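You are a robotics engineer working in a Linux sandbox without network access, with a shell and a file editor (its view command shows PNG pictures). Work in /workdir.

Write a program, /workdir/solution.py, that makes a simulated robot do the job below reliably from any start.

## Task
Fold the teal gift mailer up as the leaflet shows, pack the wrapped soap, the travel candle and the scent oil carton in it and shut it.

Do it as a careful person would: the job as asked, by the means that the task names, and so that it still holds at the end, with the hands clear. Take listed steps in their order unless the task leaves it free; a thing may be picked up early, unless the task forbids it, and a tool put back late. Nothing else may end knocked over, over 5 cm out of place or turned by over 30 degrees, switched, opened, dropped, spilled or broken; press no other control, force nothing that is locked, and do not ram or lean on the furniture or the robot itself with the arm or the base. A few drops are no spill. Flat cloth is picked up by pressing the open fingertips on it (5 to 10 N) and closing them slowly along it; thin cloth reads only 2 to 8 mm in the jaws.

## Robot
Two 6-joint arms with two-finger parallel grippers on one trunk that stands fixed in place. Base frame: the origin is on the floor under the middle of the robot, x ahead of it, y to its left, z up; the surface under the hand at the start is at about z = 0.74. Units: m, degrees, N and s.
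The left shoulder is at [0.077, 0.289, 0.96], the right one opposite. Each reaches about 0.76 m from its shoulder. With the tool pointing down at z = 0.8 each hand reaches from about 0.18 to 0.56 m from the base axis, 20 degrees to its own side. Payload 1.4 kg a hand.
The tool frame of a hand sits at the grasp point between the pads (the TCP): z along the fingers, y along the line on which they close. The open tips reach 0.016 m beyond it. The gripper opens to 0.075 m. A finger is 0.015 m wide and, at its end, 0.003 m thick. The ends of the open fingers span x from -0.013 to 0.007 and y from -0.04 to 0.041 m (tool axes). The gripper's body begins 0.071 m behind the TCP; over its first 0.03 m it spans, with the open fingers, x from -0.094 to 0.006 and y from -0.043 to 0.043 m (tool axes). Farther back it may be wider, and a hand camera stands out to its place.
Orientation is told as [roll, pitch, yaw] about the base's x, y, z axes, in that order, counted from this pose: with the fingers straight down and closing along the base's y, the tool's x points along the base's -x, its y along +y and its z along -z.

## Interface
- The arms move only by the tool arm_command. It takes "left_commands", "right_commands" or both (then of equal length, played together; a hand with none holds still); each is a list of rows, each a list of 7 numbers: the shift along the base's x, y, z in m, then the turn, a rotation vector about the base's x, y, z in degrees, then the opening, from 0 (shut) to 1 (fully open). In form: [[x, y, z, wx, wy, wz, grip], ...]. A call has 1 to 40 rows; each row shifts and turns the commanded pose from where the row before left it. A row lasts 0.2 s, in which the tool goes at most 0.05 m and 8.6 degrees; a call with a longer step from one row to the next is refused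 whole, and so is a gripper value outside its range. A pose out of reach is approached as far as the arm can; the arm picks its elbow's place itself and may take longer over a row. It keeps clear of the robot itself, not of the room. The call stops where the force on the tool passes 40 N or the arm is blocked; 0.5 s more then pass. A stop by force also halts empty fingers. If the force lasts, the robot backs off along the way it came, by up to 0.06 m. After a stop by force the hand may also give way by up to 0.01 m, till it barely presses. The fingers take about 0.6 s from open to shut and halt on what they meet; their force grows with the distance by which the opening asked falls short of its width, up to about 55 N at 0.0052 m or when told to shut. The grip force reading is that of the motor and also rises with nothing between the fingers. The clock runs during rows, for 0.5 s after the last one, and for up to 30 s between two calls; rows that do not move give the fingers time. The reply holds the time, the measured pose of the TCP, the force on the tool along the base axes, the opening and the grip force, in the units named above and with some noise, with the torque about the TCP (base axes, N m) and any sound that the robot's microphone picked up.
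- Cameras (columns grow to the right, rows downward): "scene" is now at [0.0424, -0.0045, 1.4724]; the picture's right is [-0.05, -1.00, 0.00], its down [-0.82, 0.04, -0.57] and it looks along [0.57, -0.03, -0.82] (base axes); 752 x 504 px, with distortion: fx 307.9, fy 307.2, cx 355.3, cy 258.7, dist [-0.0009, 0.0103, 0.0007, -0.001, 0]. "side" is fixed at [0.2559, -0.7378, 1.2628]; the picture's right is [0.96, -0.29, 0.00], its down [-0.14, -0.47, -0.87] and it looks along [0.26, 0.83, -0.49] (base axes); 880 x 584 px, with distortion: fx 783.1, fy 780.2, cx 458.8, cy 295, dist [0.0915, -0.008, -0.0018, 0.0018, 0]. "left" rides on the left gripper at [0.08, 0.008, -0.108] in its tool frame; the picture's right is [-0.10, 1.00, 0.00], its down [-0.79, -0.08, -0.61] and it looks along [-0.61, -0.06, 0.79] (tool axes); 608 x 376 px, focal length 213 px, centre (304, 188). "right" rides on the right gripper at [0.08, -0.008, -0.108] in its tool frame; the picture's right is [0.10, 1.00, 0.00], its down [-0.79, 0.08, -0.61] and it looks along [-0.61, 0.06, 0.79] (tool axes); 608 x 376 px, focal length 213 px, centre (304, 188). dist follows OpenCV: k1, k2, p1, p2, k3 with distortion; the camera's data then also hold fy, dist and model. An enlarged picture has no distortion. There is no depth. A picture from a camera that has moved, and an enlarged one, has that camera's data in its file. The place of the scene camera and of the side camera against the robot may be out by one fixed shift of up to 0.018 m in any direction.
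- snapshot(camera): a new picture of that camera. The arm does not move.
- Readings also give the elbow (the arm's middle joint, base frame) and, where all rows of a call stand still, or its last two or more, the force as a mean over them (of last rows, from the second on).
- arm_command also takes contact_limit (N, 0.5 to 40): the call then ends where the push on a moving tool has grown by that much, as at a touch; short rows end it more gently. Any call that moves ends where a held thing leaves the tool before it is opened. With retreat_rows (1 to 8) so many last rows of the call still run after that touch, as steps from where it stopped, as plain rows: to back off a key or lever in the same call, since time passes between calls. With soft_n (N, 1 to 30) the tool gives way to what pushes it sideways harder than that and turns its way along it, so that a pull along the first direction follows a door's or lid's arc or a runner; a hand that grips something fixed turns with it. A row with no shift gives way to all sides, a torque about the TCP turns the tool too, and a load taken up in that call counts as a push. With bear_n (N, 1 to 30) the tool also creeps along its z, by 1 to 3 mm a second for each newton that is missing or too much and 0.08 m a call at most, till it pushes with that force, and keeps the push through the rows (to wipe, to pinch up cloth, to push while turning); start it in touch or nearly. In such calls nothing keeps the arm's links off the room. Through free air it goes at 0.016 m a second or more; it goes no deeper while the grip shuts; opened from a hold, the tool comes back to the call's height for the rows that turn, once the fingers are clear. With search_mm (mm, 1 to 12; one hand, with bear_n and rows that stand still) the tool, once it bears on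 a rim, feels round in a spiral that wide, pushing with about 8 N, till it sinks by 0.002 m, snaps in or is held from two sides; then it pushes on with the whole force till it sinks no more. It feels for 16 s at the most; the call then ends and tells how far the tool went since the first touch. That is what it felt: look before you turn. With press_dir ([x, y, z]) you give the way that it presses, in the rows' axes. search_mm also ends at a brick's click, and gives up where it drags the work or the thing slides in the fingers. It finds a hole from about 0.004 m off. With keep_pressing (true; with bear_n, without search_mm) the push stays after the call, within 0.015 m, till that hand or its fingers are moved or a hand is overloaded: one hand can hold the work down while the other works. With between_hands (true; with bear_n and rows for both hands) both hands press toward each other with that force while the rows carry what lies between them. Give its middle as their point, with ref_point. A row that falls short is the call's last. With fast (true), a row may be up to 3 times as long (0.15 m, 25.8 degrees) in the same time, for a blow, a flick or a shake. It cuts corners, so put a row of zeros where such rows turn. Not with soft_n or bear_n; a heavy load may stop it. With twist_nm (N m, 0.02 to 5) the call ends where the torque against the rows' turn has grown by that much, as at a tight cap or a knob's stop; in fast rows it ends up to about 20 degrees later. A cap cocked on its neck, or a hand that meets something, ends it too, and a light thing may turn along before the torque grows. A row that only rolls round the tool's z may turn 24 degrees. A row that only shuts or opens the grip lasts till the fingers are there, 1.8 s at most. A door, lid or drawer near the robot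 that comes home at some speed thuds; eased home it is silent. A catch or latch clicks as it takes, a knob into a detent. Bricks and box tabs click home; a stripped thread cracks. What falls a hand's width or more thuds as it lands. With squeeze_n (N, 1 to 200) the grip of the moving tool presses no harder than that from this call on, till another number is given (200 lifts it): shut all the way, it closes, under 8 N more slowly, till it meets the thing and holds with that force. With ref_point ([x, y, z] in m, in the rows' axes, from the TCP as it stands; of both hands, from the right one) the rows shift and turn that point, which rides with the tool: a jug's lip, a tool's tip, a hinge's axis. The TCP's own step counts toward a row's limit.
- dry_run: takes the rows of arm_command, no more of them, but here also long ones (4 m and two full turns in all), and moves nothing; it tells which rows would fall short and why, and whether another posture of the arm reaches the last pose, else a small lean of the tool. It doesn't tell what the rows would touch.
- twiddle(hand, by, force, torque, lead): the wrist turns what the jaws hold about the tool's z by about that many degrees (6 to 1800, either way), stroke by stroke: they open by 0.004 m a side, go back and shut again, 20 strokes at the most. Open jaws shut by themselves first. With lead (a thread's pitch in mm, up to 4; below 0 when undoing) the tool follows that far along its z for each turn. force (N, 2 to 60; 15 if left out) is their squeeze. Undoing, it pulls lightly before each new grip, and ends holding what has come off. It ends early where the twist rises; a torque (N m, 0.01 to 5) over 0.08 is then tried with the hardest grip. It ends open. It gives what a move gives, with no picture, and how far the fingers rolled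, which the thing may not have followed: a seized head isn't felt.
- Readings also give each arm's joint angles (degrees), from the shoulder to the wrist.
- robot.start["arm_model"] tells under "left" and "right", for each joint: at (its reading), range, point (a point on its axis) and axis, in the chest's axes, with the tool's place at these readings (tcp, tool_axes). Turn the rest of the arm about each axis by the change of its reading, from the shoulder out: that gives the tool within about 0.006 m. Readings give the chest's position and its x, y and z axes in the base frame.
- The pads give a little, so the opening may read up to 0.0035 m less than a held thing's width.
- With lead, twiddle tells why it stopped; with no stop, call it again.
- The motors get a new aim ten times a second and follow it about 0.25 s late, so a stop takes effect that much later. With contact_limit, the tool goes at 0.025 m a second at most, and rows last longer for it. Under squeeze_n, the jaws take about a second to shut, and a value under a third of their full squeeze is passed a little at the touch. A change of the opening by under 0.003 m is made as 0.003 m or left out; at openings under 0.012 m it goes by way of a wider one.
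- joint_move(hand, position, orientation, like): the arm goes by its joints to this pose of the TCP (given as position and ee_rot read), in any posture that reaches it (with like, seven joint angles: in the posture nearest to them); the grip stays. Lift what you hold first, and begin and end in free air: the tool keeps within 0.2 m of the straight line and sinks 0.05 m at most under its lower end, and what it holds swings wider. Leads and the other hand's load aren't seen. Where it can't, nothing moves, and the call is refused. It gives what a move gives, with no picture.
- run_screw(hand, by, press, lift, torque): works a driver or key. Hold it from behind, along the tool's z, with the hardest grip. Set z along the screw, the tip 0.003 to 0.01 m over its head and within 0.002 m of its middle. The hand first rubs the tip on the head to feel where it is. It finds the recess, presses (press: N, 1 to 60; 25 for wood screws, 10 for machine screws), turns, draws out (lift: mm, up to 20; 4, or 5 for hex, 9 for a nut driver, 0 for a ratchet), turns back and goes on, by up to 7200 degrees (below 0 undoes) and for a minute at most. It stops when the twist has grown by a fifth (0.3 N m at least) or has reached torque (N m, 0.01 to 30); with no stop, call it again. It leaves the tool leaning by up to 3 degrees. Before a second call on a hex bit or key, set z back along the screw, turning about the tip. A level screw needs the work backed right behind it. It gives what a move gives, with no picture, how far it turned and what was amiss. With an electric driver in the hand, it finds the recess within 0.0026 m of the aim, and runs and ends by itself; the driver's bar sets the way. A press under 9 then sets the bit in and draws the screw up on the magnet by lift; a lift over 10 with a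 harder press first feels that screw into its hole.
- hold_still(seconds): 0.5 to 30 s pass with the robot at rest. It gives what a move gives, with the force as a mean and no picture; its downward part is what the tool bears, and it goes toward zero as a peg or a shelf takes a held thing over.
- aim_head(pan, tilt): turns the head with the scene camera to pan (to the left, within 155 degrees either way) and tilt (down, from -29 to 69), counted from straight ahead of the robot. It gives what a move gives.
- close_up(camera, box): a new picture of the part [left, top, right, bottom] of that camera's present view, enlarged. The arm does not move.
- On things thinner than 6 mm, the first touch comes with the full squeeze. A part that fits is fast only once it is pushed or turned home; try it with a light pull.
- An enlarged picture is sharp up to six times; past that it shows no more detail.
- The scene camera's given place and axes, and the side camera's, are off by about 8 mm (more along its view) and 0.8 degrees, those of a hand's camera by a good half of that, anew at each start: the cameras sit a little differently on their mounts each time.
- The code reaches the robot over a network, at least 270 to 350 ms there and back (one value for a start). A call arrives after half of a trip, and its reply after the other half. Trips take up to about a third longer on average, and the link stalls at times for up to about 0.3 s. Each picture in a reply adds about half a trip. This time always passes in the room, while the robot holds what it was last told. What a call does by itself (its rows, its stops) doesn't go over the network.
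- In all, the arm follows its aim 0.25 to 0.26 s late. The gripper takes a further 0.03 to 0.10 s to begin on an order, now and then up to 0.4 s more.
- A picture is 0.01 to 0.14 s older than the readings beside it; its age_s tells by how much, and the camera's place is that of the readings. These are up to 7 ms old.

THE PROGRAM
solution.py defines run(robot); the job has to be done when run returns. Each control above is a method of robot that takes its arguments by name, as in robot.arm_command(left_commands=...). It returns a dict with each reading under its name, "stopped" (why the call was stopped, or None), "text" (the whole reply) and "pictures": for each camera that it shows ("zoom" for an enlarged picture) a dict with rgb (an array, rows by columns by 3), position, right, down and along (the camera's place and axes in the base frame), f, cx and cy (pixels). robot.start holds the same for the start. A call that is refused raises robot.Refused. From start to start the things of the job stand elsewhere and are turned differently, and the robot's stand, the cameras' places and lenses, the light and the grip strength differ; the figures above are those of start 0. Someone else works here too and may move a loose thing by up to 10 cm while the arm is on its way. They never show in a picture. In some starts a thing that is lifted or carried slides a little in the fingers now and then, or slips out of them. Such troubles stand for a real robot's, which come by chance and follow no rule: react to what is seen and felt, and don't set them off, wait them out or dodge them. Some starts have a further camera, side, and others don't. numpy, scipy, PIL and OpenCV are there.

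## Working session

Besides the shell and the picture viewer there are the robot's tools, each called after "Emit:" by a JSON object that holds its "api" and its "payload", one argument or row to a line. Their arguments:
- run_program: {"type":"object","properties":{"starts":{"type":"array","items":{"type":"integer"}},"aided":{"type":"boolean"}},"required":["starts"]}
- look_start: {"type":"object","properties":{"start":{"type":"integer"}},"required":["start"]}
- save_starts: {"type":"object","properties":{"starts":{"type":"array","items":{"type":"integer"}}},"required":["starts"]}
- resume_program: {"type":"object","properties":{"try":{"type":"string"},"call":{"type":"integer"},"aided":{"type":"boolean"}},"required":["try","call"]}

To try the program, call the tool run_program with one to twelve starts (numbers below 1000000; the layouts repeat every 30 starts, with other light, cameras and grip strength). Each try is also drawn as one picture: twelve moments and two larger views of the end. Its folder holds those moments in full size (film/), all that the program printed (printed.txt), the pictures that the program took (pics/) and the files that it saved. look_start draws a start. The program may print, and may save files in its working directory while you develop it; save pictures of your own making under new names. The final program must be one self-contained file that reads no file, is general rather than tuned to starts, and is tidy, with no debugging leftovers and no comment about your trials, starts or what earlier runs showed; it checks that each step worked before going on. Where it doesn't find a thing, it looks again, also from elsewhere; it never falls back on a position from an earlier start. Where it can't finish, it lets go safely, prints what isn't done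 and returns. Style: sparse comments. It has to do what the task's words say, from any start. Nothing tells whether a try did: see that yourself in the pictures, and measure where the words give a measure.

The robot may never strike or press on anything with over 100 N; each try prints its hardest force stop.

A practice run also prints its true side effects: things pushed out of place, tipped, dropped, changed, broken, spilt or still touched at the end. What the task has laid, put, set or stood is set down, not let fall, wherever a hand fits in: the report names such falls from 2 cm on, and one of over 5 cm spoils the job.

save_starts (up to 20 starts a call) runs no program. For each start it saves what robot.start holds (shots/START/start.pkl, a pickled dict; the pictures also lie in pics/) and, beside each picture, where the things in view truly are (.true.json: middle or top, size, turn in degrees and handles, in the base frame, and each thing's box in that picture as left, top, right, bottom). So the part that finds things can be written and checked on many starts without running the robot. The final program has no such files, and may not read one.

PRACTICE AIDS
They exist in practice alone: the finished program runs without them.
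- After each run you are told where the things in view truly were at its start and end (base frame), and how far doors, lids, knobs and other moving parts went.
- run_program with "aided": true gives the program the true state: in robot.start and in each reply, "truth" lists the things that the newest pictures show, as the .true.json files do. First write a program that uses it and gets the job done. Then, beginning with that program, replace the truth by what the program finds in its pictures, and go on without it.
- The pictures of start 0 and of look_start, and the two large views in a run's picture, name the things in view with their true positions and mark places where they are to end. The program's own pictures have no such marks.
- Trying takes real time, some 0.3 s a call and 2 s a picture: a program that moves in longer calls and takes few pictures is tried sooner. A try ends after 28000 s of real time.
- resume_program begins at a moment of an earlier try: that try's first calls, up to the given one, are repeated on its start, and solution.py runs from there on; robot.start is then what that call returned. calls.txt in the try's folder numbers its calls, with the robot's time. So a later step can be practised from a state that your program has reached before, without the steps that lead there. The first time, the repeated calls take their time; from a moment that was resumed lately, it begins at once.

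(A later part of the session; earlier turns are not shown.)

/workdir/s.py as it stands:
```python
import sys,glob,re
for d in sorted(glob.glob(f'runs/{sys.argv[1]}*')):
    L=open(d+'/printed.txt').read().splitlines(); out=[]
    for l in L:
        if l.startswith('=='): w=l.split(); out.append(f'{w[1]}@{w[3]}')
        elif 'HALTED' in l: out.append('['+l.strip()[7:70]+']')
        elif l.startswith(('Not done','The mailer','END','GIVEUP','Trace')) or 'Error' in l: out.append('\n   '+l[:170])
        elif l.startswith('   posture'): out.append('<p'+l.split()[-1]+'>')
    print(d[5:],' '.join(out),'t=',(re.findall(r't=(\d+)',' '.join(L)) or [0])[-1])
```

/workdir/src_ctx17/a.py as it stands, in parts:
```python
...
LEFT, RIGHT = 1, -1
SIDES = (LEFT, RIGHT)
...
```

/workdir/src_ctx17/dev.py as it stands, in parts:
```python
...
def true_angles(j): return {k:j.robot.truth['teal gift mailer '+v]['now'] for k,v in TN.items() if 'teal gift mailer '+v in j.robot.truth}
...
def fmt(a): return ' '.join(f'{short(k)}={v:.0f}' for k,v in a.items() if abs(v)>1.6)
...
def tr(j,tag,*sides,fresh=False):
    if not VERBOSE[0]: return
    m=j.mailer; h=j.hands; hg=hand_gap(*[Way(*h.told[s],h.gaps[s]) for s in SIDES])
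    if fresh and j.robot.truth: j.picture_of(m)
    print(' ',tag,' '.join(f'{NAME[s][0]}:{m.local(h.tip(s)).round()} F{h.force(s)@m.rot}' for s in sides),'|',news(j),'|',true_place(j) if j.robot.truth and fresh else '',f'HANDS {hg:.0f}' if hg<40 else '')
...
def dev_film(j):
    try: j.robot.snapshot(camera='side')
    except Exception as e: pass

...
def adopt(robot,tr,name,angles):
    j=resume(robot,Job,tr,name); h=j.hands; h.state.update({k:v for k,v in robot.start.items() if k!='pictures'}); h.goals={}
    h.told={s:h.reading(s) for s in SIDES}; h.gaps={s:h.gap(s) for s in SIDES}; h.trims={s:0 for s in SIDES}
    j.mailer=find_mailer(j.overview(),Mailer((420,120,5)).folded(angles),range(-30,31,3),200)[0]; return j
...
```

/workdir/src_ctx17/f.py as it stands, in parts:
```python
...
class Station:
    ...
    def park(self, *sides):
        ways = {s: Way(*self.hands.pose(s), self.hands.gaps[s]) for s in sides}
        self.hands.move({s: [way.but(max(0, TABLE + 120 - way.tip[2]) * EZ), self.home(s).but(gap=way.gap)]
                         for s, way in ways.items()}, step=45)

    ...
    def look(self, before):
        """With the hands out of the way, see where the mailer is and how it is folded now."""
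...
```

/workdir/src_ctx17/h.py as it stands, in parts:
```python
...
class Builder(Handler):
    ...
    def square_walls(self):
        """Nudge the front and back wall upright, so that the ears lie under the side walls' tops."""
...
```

```bash
cd /workdir && ls runs/100_start216/pics | grep zoom.png | tr '\n' ' '; python3 - <<'E'
import cv2,glob,numpy as np
fs=sorted(glob.glob('runs/100_start216/pics/*_zoom.png'))
calls=[int(l.split()[0]) for l in open('runs/100_start216/calls.txt') if 'close_up' in l]
want=[125,141,146,151,156,169,179,183,188,201,218,235]
ims=[]
for f,c in zip(fs,calls):
    if c in want:
        im=cv2.imread(f); im=cv2.resize(im,(480,322)); cv2.putText(im,str(c),(5,20),0,0.7,(255,255,255),2); ims.append(im)
cv2.imwrite('pics/m1.png',np.vstack([np.hstack(ims[i:i+3]) for i in range(0,12,3)]))
E
cat mk.sh; ls src; cat src/dev.py
```

```text
004_zoom.png 042_zoom.png 044_zoom.png 046_zoom.png 050_zoom.png 057_zoom.png 059_zoom.png 067_zoom.png 070_zoom.png 078_zoom.png 080_zoom.png 088_zoom.png 090_zoom.png 098_zoom.png 100_zoom.png 114_zoom.png 117_zoom.png 120_zoom.png 136_zoom.png 139_zoom.png 142_zoom.png 156_zoom.png 158_zoom.png 162_zoom.png 175_zoom.png 177_zoom.png 180_zoom.png 186_zoom.png 188_zoom.png 192_zoom.png 206_zoom.png 208_zoom.png 211_zoom.png 217_zoom.png 219_zoom.png 222_zoom.png 227_zoom.png 229_zoom.png 233_zoom.png 241_zoom.png 244_zoom.png 247_zoom.png 260_zoom.png 262_zoom.png 266_zoom.png 279_zoom.png cd /workdir; cat $(ls src/?.py) src/dev.py - > solution.py; python3 -m py_compile solution.py && echo built
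a.py
b.py
base0.py
c.py
d.py
dev.py
e.py
f.py
g.py
h.py
i.py
j.py
k.py
kin0.py
# ======== dev harness
import pickle, os, glob, time
np.set_printoptions(suppress=True, precision=1, linewidth=220)
def say(*a): print(*[round(float(x),1) if isinstance(x,(float,np.floating)) else x for x in a])
class Counted:
    def __init__(s,robot,n=0): s._r=robot; s.start=robot.start; s.Refused=robot.Refused; s.n=n; s.truth={t['name']:t for t in robot.start.get('truth',[])}; s.clock=0; s.last={}
    def __getattr__(s,k):
        f=getattr(s._r,k)
        def g(**kw):
            s.n+=1; r=f(**kw); s.clock=r.get('clock',s.clock); s.last=r
            s.truth.update({t['name']:t for t in r.get('truth',[])})
            odd=[f'{a}: {v}'[:200] for a,v in r.items() if a not in ('stopped','text','clock','chest position','chest axes','head pan, tilt','truth','pictures') and not a.startswith(('left_','right_')) and 'joints allow' not in a and 'stops so far' not in a and not a.startswith('stopped')]
            pass
            if (odd or r.get('stopped')) and k not in('dry_run','snapshot','close_up'): print('  !',s.n,k,r.get('stopped'),odd)
            return r
        return g
def plain(o): return {k:v for k,v in vars(o).items() if k not in('robot','hands','arms','scene','mailer','rgb','teal','card','colours','table','goods','last_look')}
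def ck(j,name):
    st={k:v for k,v in j.hands.state.items() if k!='pictures'}
    pickle.dump(dict(n=j.robot.n,job=plain(j),hands={**plain(j.hands),'state':st,'goals':{s:vars(w) for s,w in j.hands.goals.items()}},arms={s:plain(a) for s,a in j.hands.arms.items()},scene=plain(j.scene),mailer=plain(j.mailer),table=plain(j.table),goods=[plain(g) for g in getattr(j,'goods',[])],truth=j.robot.truth),open(f'ck_{name}.pkl','wb'))
    print(f'== {name} call {j.robot.n} t={j.robot.clock:.0f}')
def new(cls,d): o=cls.__new__(cls); vars(o).update(d); return o
def pick_ck(robot,cks):
    def t(c):
        tr,name=c.split(':'); n=pickle.load(open(f'/workdir/runs/{tr}/ck_{name}.pkl','rb'))['n']
        return abs([float(l.split()[1]) for l in open(f'/workdir/runs/{tr}/calls.txt') if l.split()[0]==str(n)][0]-robot.start['clock'])
    return min(cks.split(),key=t).split(':')
def resume(robot,cls,tr,name):
    d=pickle.load(open(f'/workdir/runs/{tr}/ck_{name}.pkl','rb')); r=Counted(robot,d['n']); r.truth={**d['truth'],**r.truth}
    j=new(cls,d['job']); j.robot=r; j.hands=new(Hands,d['hands']); j.hands.robot=r; vars(j.hands).setdefault('goals',{}); j.hands.arms={s:new(Arm,a) for s,a in d['arms'].items()}
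    for a in j.hands.arms.values(): a.limits=np.maximum(a.range.T+[[2],[-2]],vec(-180,-180,STRAIGHT_ELBOW,-180,-180,-180))
    j.hands.goals={s:new(Way,w) for s,w in j.hands.goals.items()}
    vars(j).setdefault('tabs',{1:0,-1:0}); vars(j).setdefault('pried',set()); vars(j).setdefault('wall',None); j.scene=new(View,d['scene']); j.mailer=new(Mailer,d['mailer'])
    if 'table' in d: j.table=new(Table,d['table'])
    if d.get('goods'): j.goods=[new(Good,g) for g in d['goods']]
    return j
TN={'front':'front wall','back':'back wall','lid':'lid','tuck':'tuck flap'}
for _s in SIDES:
    for _a,_b in (('front ear','front ear'),('back ear','back ear'),('outer','outer wall'),('top','wall top'),('inner','inner wall'),('wing','lid wing')): TN[_a,_s]=NAME[_s]+' '+_b
def short(n): return n if isinstance(n,str) else NAME[n[1]][0].upper()+''.join(w[:2] for w in n[0].split())
def true_angles(j): return {k:j.robot.truth['teal gift mailer '+v]['now'] for k,v in TN.items() if 'teal gift mailer '+v in j.robot.truth}
def true_place(j):
    m=j.robot.truth['teal gift mailer']; return vec(1e3*m['centre'][0],1e3*m['centre'][1],m['yaw']+90)
def fmt(a): return ' '.join(f'{short(k)}={v:.0f}' for k,v in a.items() if abs(v)>1.6)
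from scipy.spatial import cKDTree
def hand_cloud(gap):
    P=[]
    for s in np.r_[0:30:3,30:82:5]:
        x0=np.interp(s,[0,47,70],[-8,-48,-94]); y1=np.interp(s,[0,26,69],[2.2,7,24.5])
        for x in np.linspace(x0,6.5,max(3,int((6.5-x0)/5))):
            for y in (0,y1): P+=[(x,gap/2+y,16-s),(x,-gap/2-y,16-s)]
    for s in (81,98,115):
        for x in np.linspace(-97,7,12):
            for y in np.linspace(-43,43,10): P.append((x,y,16-s))
    for s in range(115,270,12):
        for a in range(0,360,20): P.append((-44+(30 if s<210 else 42)*cos(a),(30 if s<210 else 42)*sin(a),16-s))
    for k in np.linspace(0,1,8): P+=[(7+70*k,y,16-112-25*k) for y in(-10,10)]
    for x in (72,92,112):
        for y in(-24,0,24):
            for s in(120,140,160): P.append((x,y,16-s))
    return np.array(P)-TIP
def cloud(w): return hand_cloud(w.gap)@w.rot.T+w.tip
def hand_gap(a,b): return cKDTree(cloud(a)).query(cloud(b))[0].min()
def panel_gaps(w,m,below=8,smin=0):
    C=cloud(w); C=C[-(C-w.tip)@w.rot[:,2]>=smin]; out={}
    for n,(R,t) in m.frames().items():
        p=PANELS[n]; L=(C-t)@R; d=np.hypot(np.maximum((L[:,:2]@p.normals.T-p.limits).max(1),0),np.maximum(abs(L[:,2]-CARD/2)-CARD/2,0))
        if d.min()<below: out[short(n)]=(round(float(d.min()),1),int(-(C[d.argmin()]-w.tip)@w.rot[:,2]))
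    return out
def now(j,s): return Way(*j.hands.pose(s),j.hands.gap(s))
VERBOSE=[1]; SHOWN={}
def news(j):
    a=true_angles(j); out={k:v for k,v in a.items() if abs(v-SHOWN.get(k,0))>0.8}; SHOWN.update(out)
    return ' '.join(f'{short(k)}={v:.0f}' for k,v in out.items())
def tr(j,tag,*sides,fresh=False):
    if not VERBOSE[0]: return
    m=j.mailer; h=j.hands; hg=hand_gap(*[Way(*h.told[s],h.gaps[s]) for s in SIDES])
    if fresh and j.robot.truth: j.picture_of(m)
    print(' ',tag,' '.join(f'{NAME[s][0]}:{m.local(h.tip(s)).round()} F{h.force(s)@m.rot}' for s in sides),'|',news(j),'|',true_place(j) if j.robot.truth and fresh else '',f'HANDS {hg:.0f}' if hg<40 else '')
def trace(j,tag,side,way):
    if VERBOSE[0]>1: tr(j,f'{tag} lag {(way.tip-j.hands.tip(side))@j.mailer.rot}',side,fresh=VERBOSE[0]>2)
def true_good(j,g):
    t=j.robot.truth[g.name]; off=j.offset
    g.foot=vec(1e3*t['centre'][0]+off[0],1e3*t['centre'][1]+off[1],1e3*t['foot_top_z'][0]); g.heading=t['yaw']+off[2]
STOP=[None]; CHEAT=[0]; TRIES=[99]
class Stop(Exception): pass
LOUD={}
def dev_step(j,key,n):
    if LOUD: VERBOSE[0]=LOUD.get(key[0],1)
    if n>=TRIES[0]: raise Stop()
    name=key[0]+''.join(c for c in key[1][:24] if c.isalpha() or c=='-')[:8]+str(n)
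    if name==STOP[0]: ck(j,name); raise Stop()
    ck(j,name)
def fresh_angles(j):
    seen={t['name'] for t in j.robot.last.get('truth',[])}
    return {k:v for k,v in true_angles(j).items() if 'teal gift mailer '+TN[k] in seen}
def dev_keep(j,view,m,before,creases):
    d=dict(view=plain(view),rgb=view.rgb.astype('uint8'),place=m.place.copy(),prior=dict(m.angles),before=dict(before.angles),creases=creases)
    if j.robot.truth: d.update(true=true_angles(j),fresh=list(fresh_angles(j)),true_place=true_place(j))
    pickle.dump(d,open(f'look_{j.robot.n:03d}.pkl','wb'))
SEEN={}
def dev_seen(j,m,view,share,count):
    ch={k:v for k,v in m.angles.items() if abs(v-SEEN.get(k,0))>2.5}; SEEN.update(ch)
    out=f'  look {j.robot.n} {m.place} {share:.2f}/{count} '+' '.join(f'{short(k)}={v:.0f}' for k,v in ch.items())
    if j.robot.truth:
        ta=fresh_angles(j); bad={k:v for k,v in ta.items() if abs(v-m.angles[k])>3}
        out+=f' | off {m.place-true_place(j)} '+' '.join(f'{short(k)} {m.angles[k]:.0f}!={v:.0f}' for k,v in bad.items())
        if CHEAT[0]: m.angles.update({k:v for k,v in ta.items() if abs(v-m.angles[k])>CHEAT[0]})
    print(out)
def skeleton(j,s,w):
    a=j.hands.arms[s]; q=a.aim(w)[0]; _,_,J,P=a.true(q); ax=J[3:].T
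    seg=[(P[2]+30*EZ,P[3]),(P[3]-25*ax[3],P[3]+25*ax[3]),(P[3],P[4]),(P[4]-40*ax[4],P[4]+25*ax[4]),(P[5],w.tip+w.rot@vec(-42,0,-125))]
    return np.vstack([np.linspace(p,r,10) for p,r in seg])
def arm_gap(j,wl,wr):
    A,B=skeleton(j,LEFT,wl),skeleton(j,RIGHT,wr); D=np.linalg.norm(A[:,None]-B[None],axis=2)-76; i,k=np.unravel_index(D.argmin(),D.shape)
    x=min(cKDTree(A).query(cloud(wr))[0].min(),cKDTree(B).query(cloud(wl))[0].min())-38
    return f'{D.min():.0f}({i/10:.1f},{k/10:.1f})/{x:.0f}/{hand_gap(wl,wr):.0f}'
def wrist_gaps(j,s,w,m,below=20):
    C=skeleton(j,s,w)[10:40]; out={}
    for n,(R,t) in m.frames().items():
        p=PANELS[n]; L=(C-t)@R; d=np.hypot(np.maximum((L[:,:2]@p.normals.T-p.limits).max(1),0),abs(L[:,2]))-38
        if d.min()<below: out['w'+short(n)]=round(float(d.min()))
    return out
def goods_truth(j): return {n:t for n,t in j.robot.truth.items() if 'mailer ' not in n}
def dev_found(j,v,missing):
    pickle.dump(dict(view=plain(v),rgb=v.rgb.astype('uint8'),truth=goods_truth(j),place=j.mailer.place),open(f'goods_{j.robot.n:03d}.pkl','wb'))
    out=[]
    for g in j.goods:
        if g in missing: out.append('MISSING'); continue
        t=j.robot.truth.get(g.name); o=f'{j.mailer.local(g.foot).round()}/{wrap(g.heading-j.mailer.place[2],180):.0f}'
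        if t:
            tm=Mailer(true_place(j)); o+=f" err{(j.mailer.local(g.foot)-tm.local(vec(*(1e3*np.array(t['centre'][:2])),1e3*t['foot_top_z'][0]))).round()}"+(f" TILT{t['tilt']}" if t['tilt']>3 else '')
        out.append(o)
    print('  goods',*out)
def dev_hand(j,g):
    v=j.hand_view(RIGHT)
    pickle.dump(dict(view=plain(v),rgb=v.rgb.astype('uint8'),truth=goods_truth(j),good=plain(g)),open(f'hand_{j.robot.n:03d}.pkl','wb'))
def dev_film(j):
    try: j.robot.snapshot(camera='side')
    except Exception as e: pass

def dev_end(j):
    if j.mailer is not None: ck(j,'end')
    if j.robot.truth: print('END',fmt(true_angles(j)))
def probe(j,side,way,d):
    h=j.hands; a=h.arms[side]; poses=[h.told[side]]+[a.read(a.aim(w)[1])[:2] for w in [way.but(120*EZ-60*d),way.but(-60*d)]+[way.but(k*d) for k in range(0,60,5)]]
    rows=[[*(difference(p,q)/[1e3,1e3,1e3,1,1,1]).tolist(),float(way.gap/75)] for p,q in zip(poses,poses[1:])]
    print('PROBE',j.robot.dry_run(**{NAME[side]+'_commands':rows})['text'][:300])
def adopt(robot,tr,name,angles):
    j=resume(robot,Job,tr,name); h=j.hands; h.state.update({k:v for k,v in robot.start.items() if k!='pictures'}); h.goals={}
    h.told={s:h.reading(s) for s in SIDES}; h.gaps={s:h.gap(s) for s in SIDES}; h.trims={s:0 for s in SIDES}
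    j.mailer=find_mailer(j.overview(),Mailer((420,120,5)).folded(angles),range(-30,31,3),200)[0]; return j
SHUTTING={**locked(LEFT),**locked(RIGHT),('wing',1):92,('wing',-1):92,'lid':42,'tuck':66}
```

View /workdir/pics/m1.png

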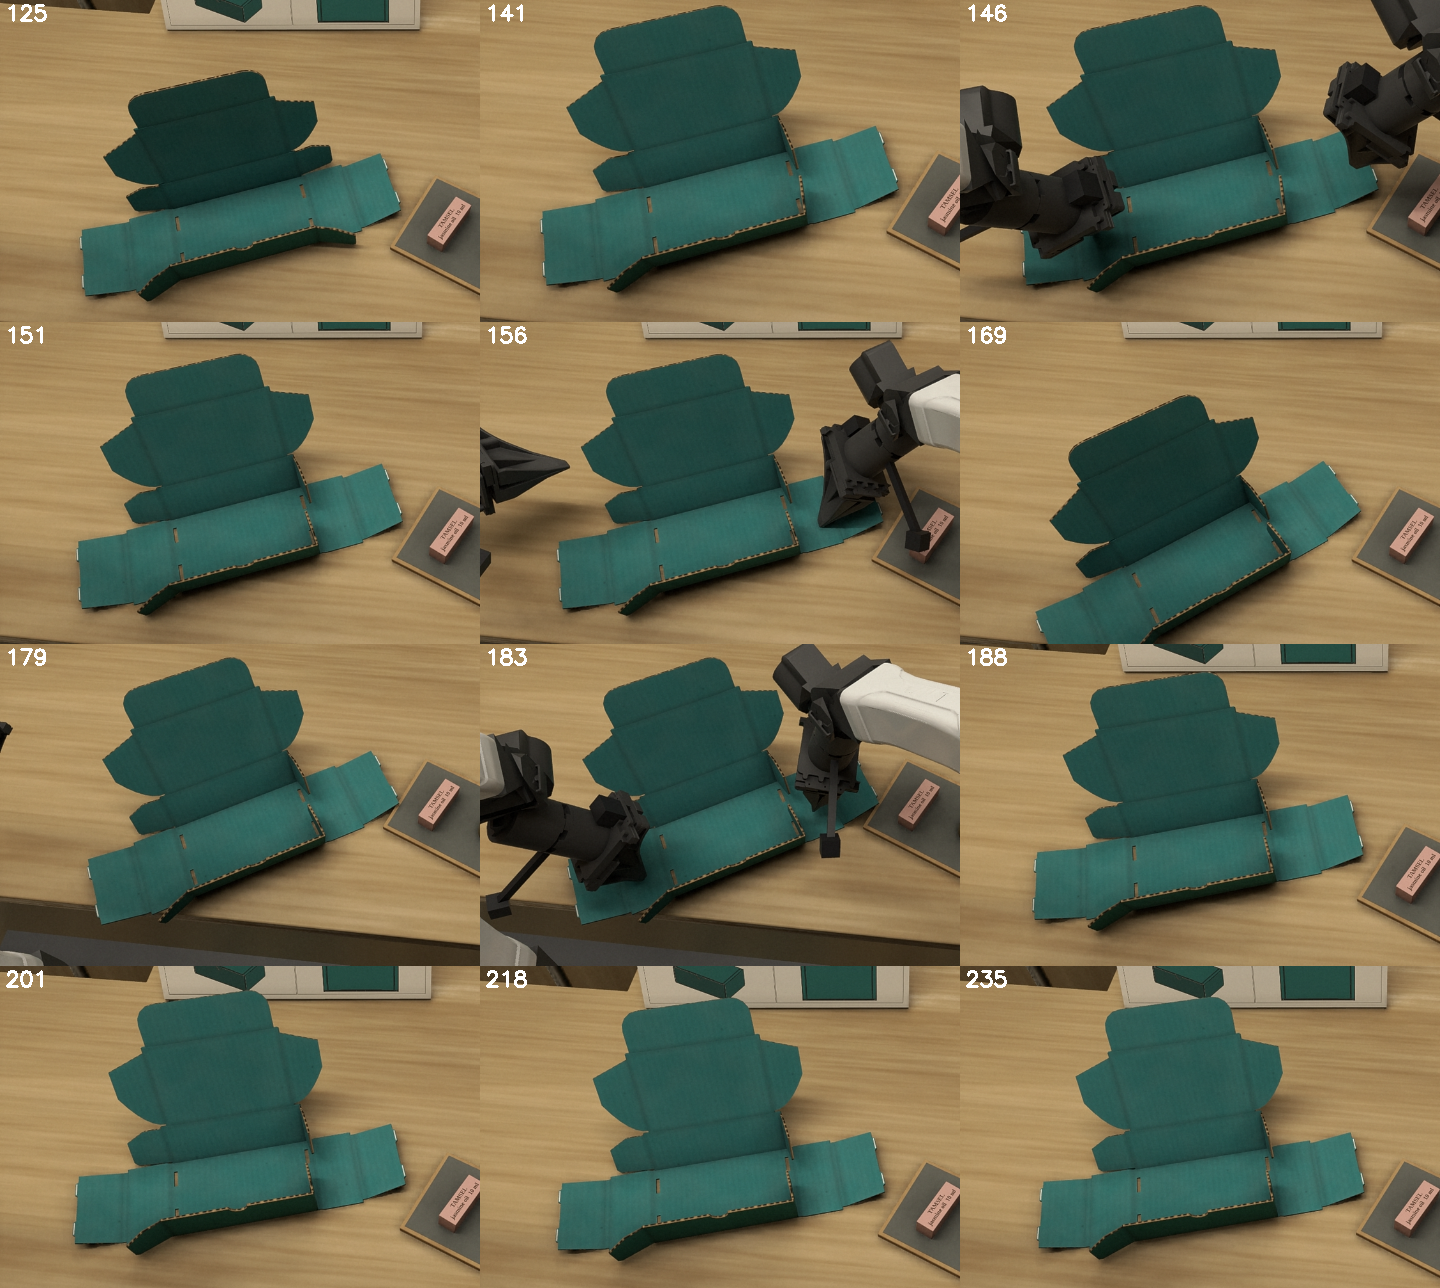

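```bash
cd /workdir && sh mk.sh </dev/null && tail -25 src/k.py
```

```text
built
                dev_step(self, key, tries[key])  # dev
                action(*args)
                self.park(*SIDES)
            except Halted as why:
                say('   HALTED', why)  # dev
                self.get_clear()
            self.look(before)
        raise GiveUp('the work does not get on')


def run(robot):
    robot = Counted(robot)  # dev
    job = Job(robot)
    left = [('folded', job.folding_steps), ('packed', job.packing_steps), ('shut', job.closing_steps)]
    try:
        job.calibrate()
        job.look(job.mailer)
        while left:
            job.work(left[0][1])
            left.pop(0)
        print('The mailer is folded, packed and shut.')
    except Exception as why:
        job.get_clear()
        print(f"Not done: the mailer is not {', not '.join(name for name, _ in left)} ({why}).")
    dev_end(job)  # dev
```

Emit:
{"api": "run_program", "payload": {
  "starts": [216],
  "aided": true
}}

```text
start 216: the program ran to its end; ended at 1121 s after 537 calls; force stops 0; side effects: none; picture: runs/101_start216/film.png
truly, at the start (base frame, m): teal gift mailer middle [0.384, 0.332, 0.741], turned -63.0 degrees; wrapped soap middle [0.345, -0.182, 0.759], turned -21.0 degrees; teal gift mailer inside top [0.387, 0.334, 0.743], turned -63.0 degrees; travel candle middle [0.384, -0.101, 0.761], turned -24.0 degrees; scent oil carton middle [0.412, -0.02, 0.761], turned -29.0 degrees; teal gift mailer front wall middle [0.311, 0.295, 0.741], turned to 0.0 degrees (shut 90.0, open 0.0); teal gift mailer right front ear middle [0.363, 0.194, 0.741], turned to -0.0 degrees (shut 90.0, open 0.0); teal gift mailer right outer wall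 middle [0.438, 0.224, 0.741], turned to -0.0 degrees (shut 90.0, open 0.0); teal gift mailer left front ear middle [0.261, 0.397, 0.741], turned to -0.0 degrees (shut 90.0, open 0.0); teal gift mailer right wall top middle [0.452, 0.196, 0.741], turned to 0.0 degrees (shut 90.0, open 0.0); teal gift mailer right inner wall middle [0.466, 0.169, 0.741], turned to 0.0 degrees (shut 90.0, open 0.0); teal gift mailer left outer wall middle [0.329, 0.44, 0.741], turned to -0.0 degrees (shut 90.0, open 0.0); teal gift mailer back wall middle [0.456, 0.369, 0.741], turned to -0.0 degrees (shut 90.0, open 0.0); teal gift mailer right back ear middle [0.506, 0.267, 0.741], turned to 0.0 degrees (shut 90.0, open 0.0); teal gift mailer left wall top middle [0.315, 0.467, 0.741], turned to 0.0 degrees (shut 90.0, open 0.0); gift goods board middle [0.381, -0.099, 0.744], turned -24.0 degrees
truly, at the end (base frame, m): teal gift mailer middle [0.416, 0.17, 0.741], turned -91.0 degrees; wrapped soap middle [0.416, 0.125, 0.753], turned 0.0 degrees; teal gift mailer inside top [0.42, 0.169, 0.743], turned -91.0 degrees; travel candle middle [0.429, 0.182, 0.755], turned -56.0 degrees; scent oil carton middle [0.418, 0.222, 0.755], turned 1.0 degrees; teal gift mailer left front ear middle [0.388, 0.26, 0.768], turned to 89.5 degrees (shut 90.0, open 0.0); teal gift mailer left wall top middle [0.418, 0.26, 0.796], turned to 92.2 degrees (shut 90.0, open 0.0); teal gift mailer left outer wall middle [0.419, 0.263, 0.769], turned to 89.5 degrees (shut 90.0, open 0.0); teal gift mailer left inner wall middle [0.418, 0.256, 0.769], turned to 87.1 degrees (shut 90.0, open 0.0); teal gift mailer left lid wing middle [0.419, 0.25, 0.774], turned to 93.3 degrees (shut 90.0, open 0.0);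 teal gift mailer left back ear middle [0.448, 0.259, 0.767], turned to 89.5 degrees (shut 90.0, open 0.0); teal gift mailer front wall middle [0.362, 0.171, 0.769], turned to 89.1 degrees (shut 90.0, open 0.0); teal gift mailer tuck flap middle [0.365, 0.171, 0.768], turned to 88.4 degrees (shut 90.0, open 0.0); teal gift mailer lid middle [0.417, 0.17, 0.794], turned to 91.2 degrees (shut 90.0, open 0.0); gift goods board middle [0.381, -0.099, 0.744], turned -24.0 degrees; teal gift mailer back wall middle [0.47, 0.168, 0.769], turned to 91.4 degrees (shut 90.0, open 0.0)
truly, parts that move: teal gift mailer front wall turns from 90 (shut) to 0 (open) degrees: 0 at the start, 0 to 151.8 on the way, 89.1 at the end; teal gift mailer right front ear turns from 90 (shut) to 0 (open) degrees: -0 at the start, -46.3 to 170.1 on the way, 89.5 at the end; teal gift mailer right outer wall turns from 90 (shut) to 0 (open) degrees: -0 at the start, -0.1 to 90.5 on the way, 89.5 at the end; teal gift mailer left front ear turns from 90 (shut) to 0 (open) degrees: -0 at the start, -46.3 to 152.2 on the way, 89.5 at the end; teal gift mailer right wall top turns from 90 (shut) to 0 (open) degrees: 0 at the start, 0 to 96.5 on the way, 85.5 at the end; teal gift mailer right inner wall turns from 90 (shut) to 0 (open) degrees: 0 at the start, 0 to 110.6 on the way, 93.7 at the end; teal gift mailer left outer wall turns from 90 (shut) to 0 (open) degrees: -0 at the start, -0.3 to 90.5 on the way, 89.5 at the end; teal gift mailer back wall turns from 90 (shut) to 0 (open) degrees: -0 at the start, -0 to 149 on the way, 91.4 at the end
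] l:[-14.  86.  62.] F[  0.1   0.6 -22.6] |  | [421. 175.  -1.] 
  tuck 2.4 r:[116. -28. 136.] F[ 3.7  1.8 -1.8] | back=85 lid=-36 tuck=122 | [422. 175.   0.] 
  eased r:[ 78. -27. 164.] F[-0.4 -0.1 -0.3] | back=89 lid=-17 tuck=67 | [422. 175.   0.] 
  look 381 [429.1 177.1  -0.1] 0.81/337 lid=-15 tuck=65 | off [ 7.1  2.1 -0.1] Lto 80!=95 Lin 100!=85
== fold_wing-1 call 381 t=854
  peak r:[ 76. -50. 106.] F[ 2.3  2.2 -2.2] l:[-11.  89.  39.] F[ -0.5   0.3 -13.5] | lid=-22 tuck=65 Rwi=26 | [421. 175.   0.] 
  look 413 [428.7 176.7  -0.2] 0.77/317 Rwi=43 | off [ 7.7  1.7 -0.2] Lto 80!=93 Lin 100!=86
== fold_wing-2 call 413 t=909
  peak r:[ 75. -50. 106.] F[ 3.3  2.4 -1.8] l:[-11.  88.  39.] F[ -0.5   0.2 -13.5] | lid=-24 Lto=94 Lin=87 Rwi=171 | [421. 174.   0.] 
  look 438 [429.  176.5   0. ] 0.78/367 Rwi=90 | off [8.  2.5 0. ] Lto 80!=92 Lin 100!=87
== fold_wing1 call 438 t=954
  peak l:[ 74.  51. 104.] F[ 1.5 -0.4 -0.3] r:[-20. -87.  40.] F[ -0.   -0.5 -14.3] | lid=-26 Lto=92 Lwi=172 Rto=86 Rwi=91 | [421. 174.   0.] 
  look 471 [428.5 175.9   0.2] 0.76/355 Lwi=93 | off [7.5 1.9 0.2] Lto 80!=92 Lin 100!=87
== crease_lid1 call 471 t=1009
  landed 0.5 r:[-11. -87.  60.] F[ 0.2  0.6 -0.9] | lid=-16 Lwi=93 |  
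  bearing r:[-11. -84.  60.] F[ -1.2  -2.2 -19.5] | Rin=94 |  
  look 492 [426.1 171.6  -0.8] 0.60/219 lid=32 | off [7.1 2.6 0.2] lid 32!=28 Lto 80!=92 Lin 100!=87
  lid 28.7 66.6
== tuck_in1 call 496 t=1059
  landed 0.7 r:[-11. -89.  61.] F[ 0.4  0.9 -1.3] | back=91 lid=28 |  
  bearing r:[-13. -86.  60.] F[ -1.1  -2.2 -19.6] |  |  
  stage 4.0 l:[-20. -20. 103.] F[ 2.3  0.  -1.6] | lid=47 tuck=121 | [419. 169.  -1.] 
   hidden 0.0
  stage 4.6 l:[-23. -22.  85.] F[ 0.   0.5 -2. ] | lid=58 tuck=124 | [419. 169.  -1.] 
   hidden 0.0
  stage 3.4 l:[-24. -23.  73.] F[-1.5  1.4 -1.1] | lid=68 tuck=119 | [419. 169.  -1.] 
   hidden 0.0
  over l:[-25. -22.  80.] F[-3.5  1.2 -0.7] r:[-13. -86.  61.] F[ -1.   -2.1 -19.8] |  | [419. 169.  -1.] 
  over l:[-37. -21.  77.] F[-1.6  1.  -1.3] | lid=80 tuck=98 | [416. 170.  -1.] 
  pressed 2.0 l:[-36. -22.  66.] F[ -1.3   0.  -17. ] r:[ -37. -118.  103.] F[-0.7 -1.2  1.6] | lid=91 tuck=88 | [416. 170.  -1.] 
  look 533 [423.5 171.4  -1.2] 0.56/169 lid=90 tuck=88 | off [ 7.5  1.4 -0.2] back 88!=91 Lto 80!=92 Lin 100!=87
  lid 88.5 88
The mailer is folded, packed and shut.
== end call 537 t=1121
END front=89 back=91 lid=91 tuck=88 Lfrea=90 Lbaea=90 Lou=90 Lto=92 Lin=87 Lwi=93 Rfrea=90 Rbaea=90 Rou=90 Rto=86 Rin=94 Rwi=91
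```

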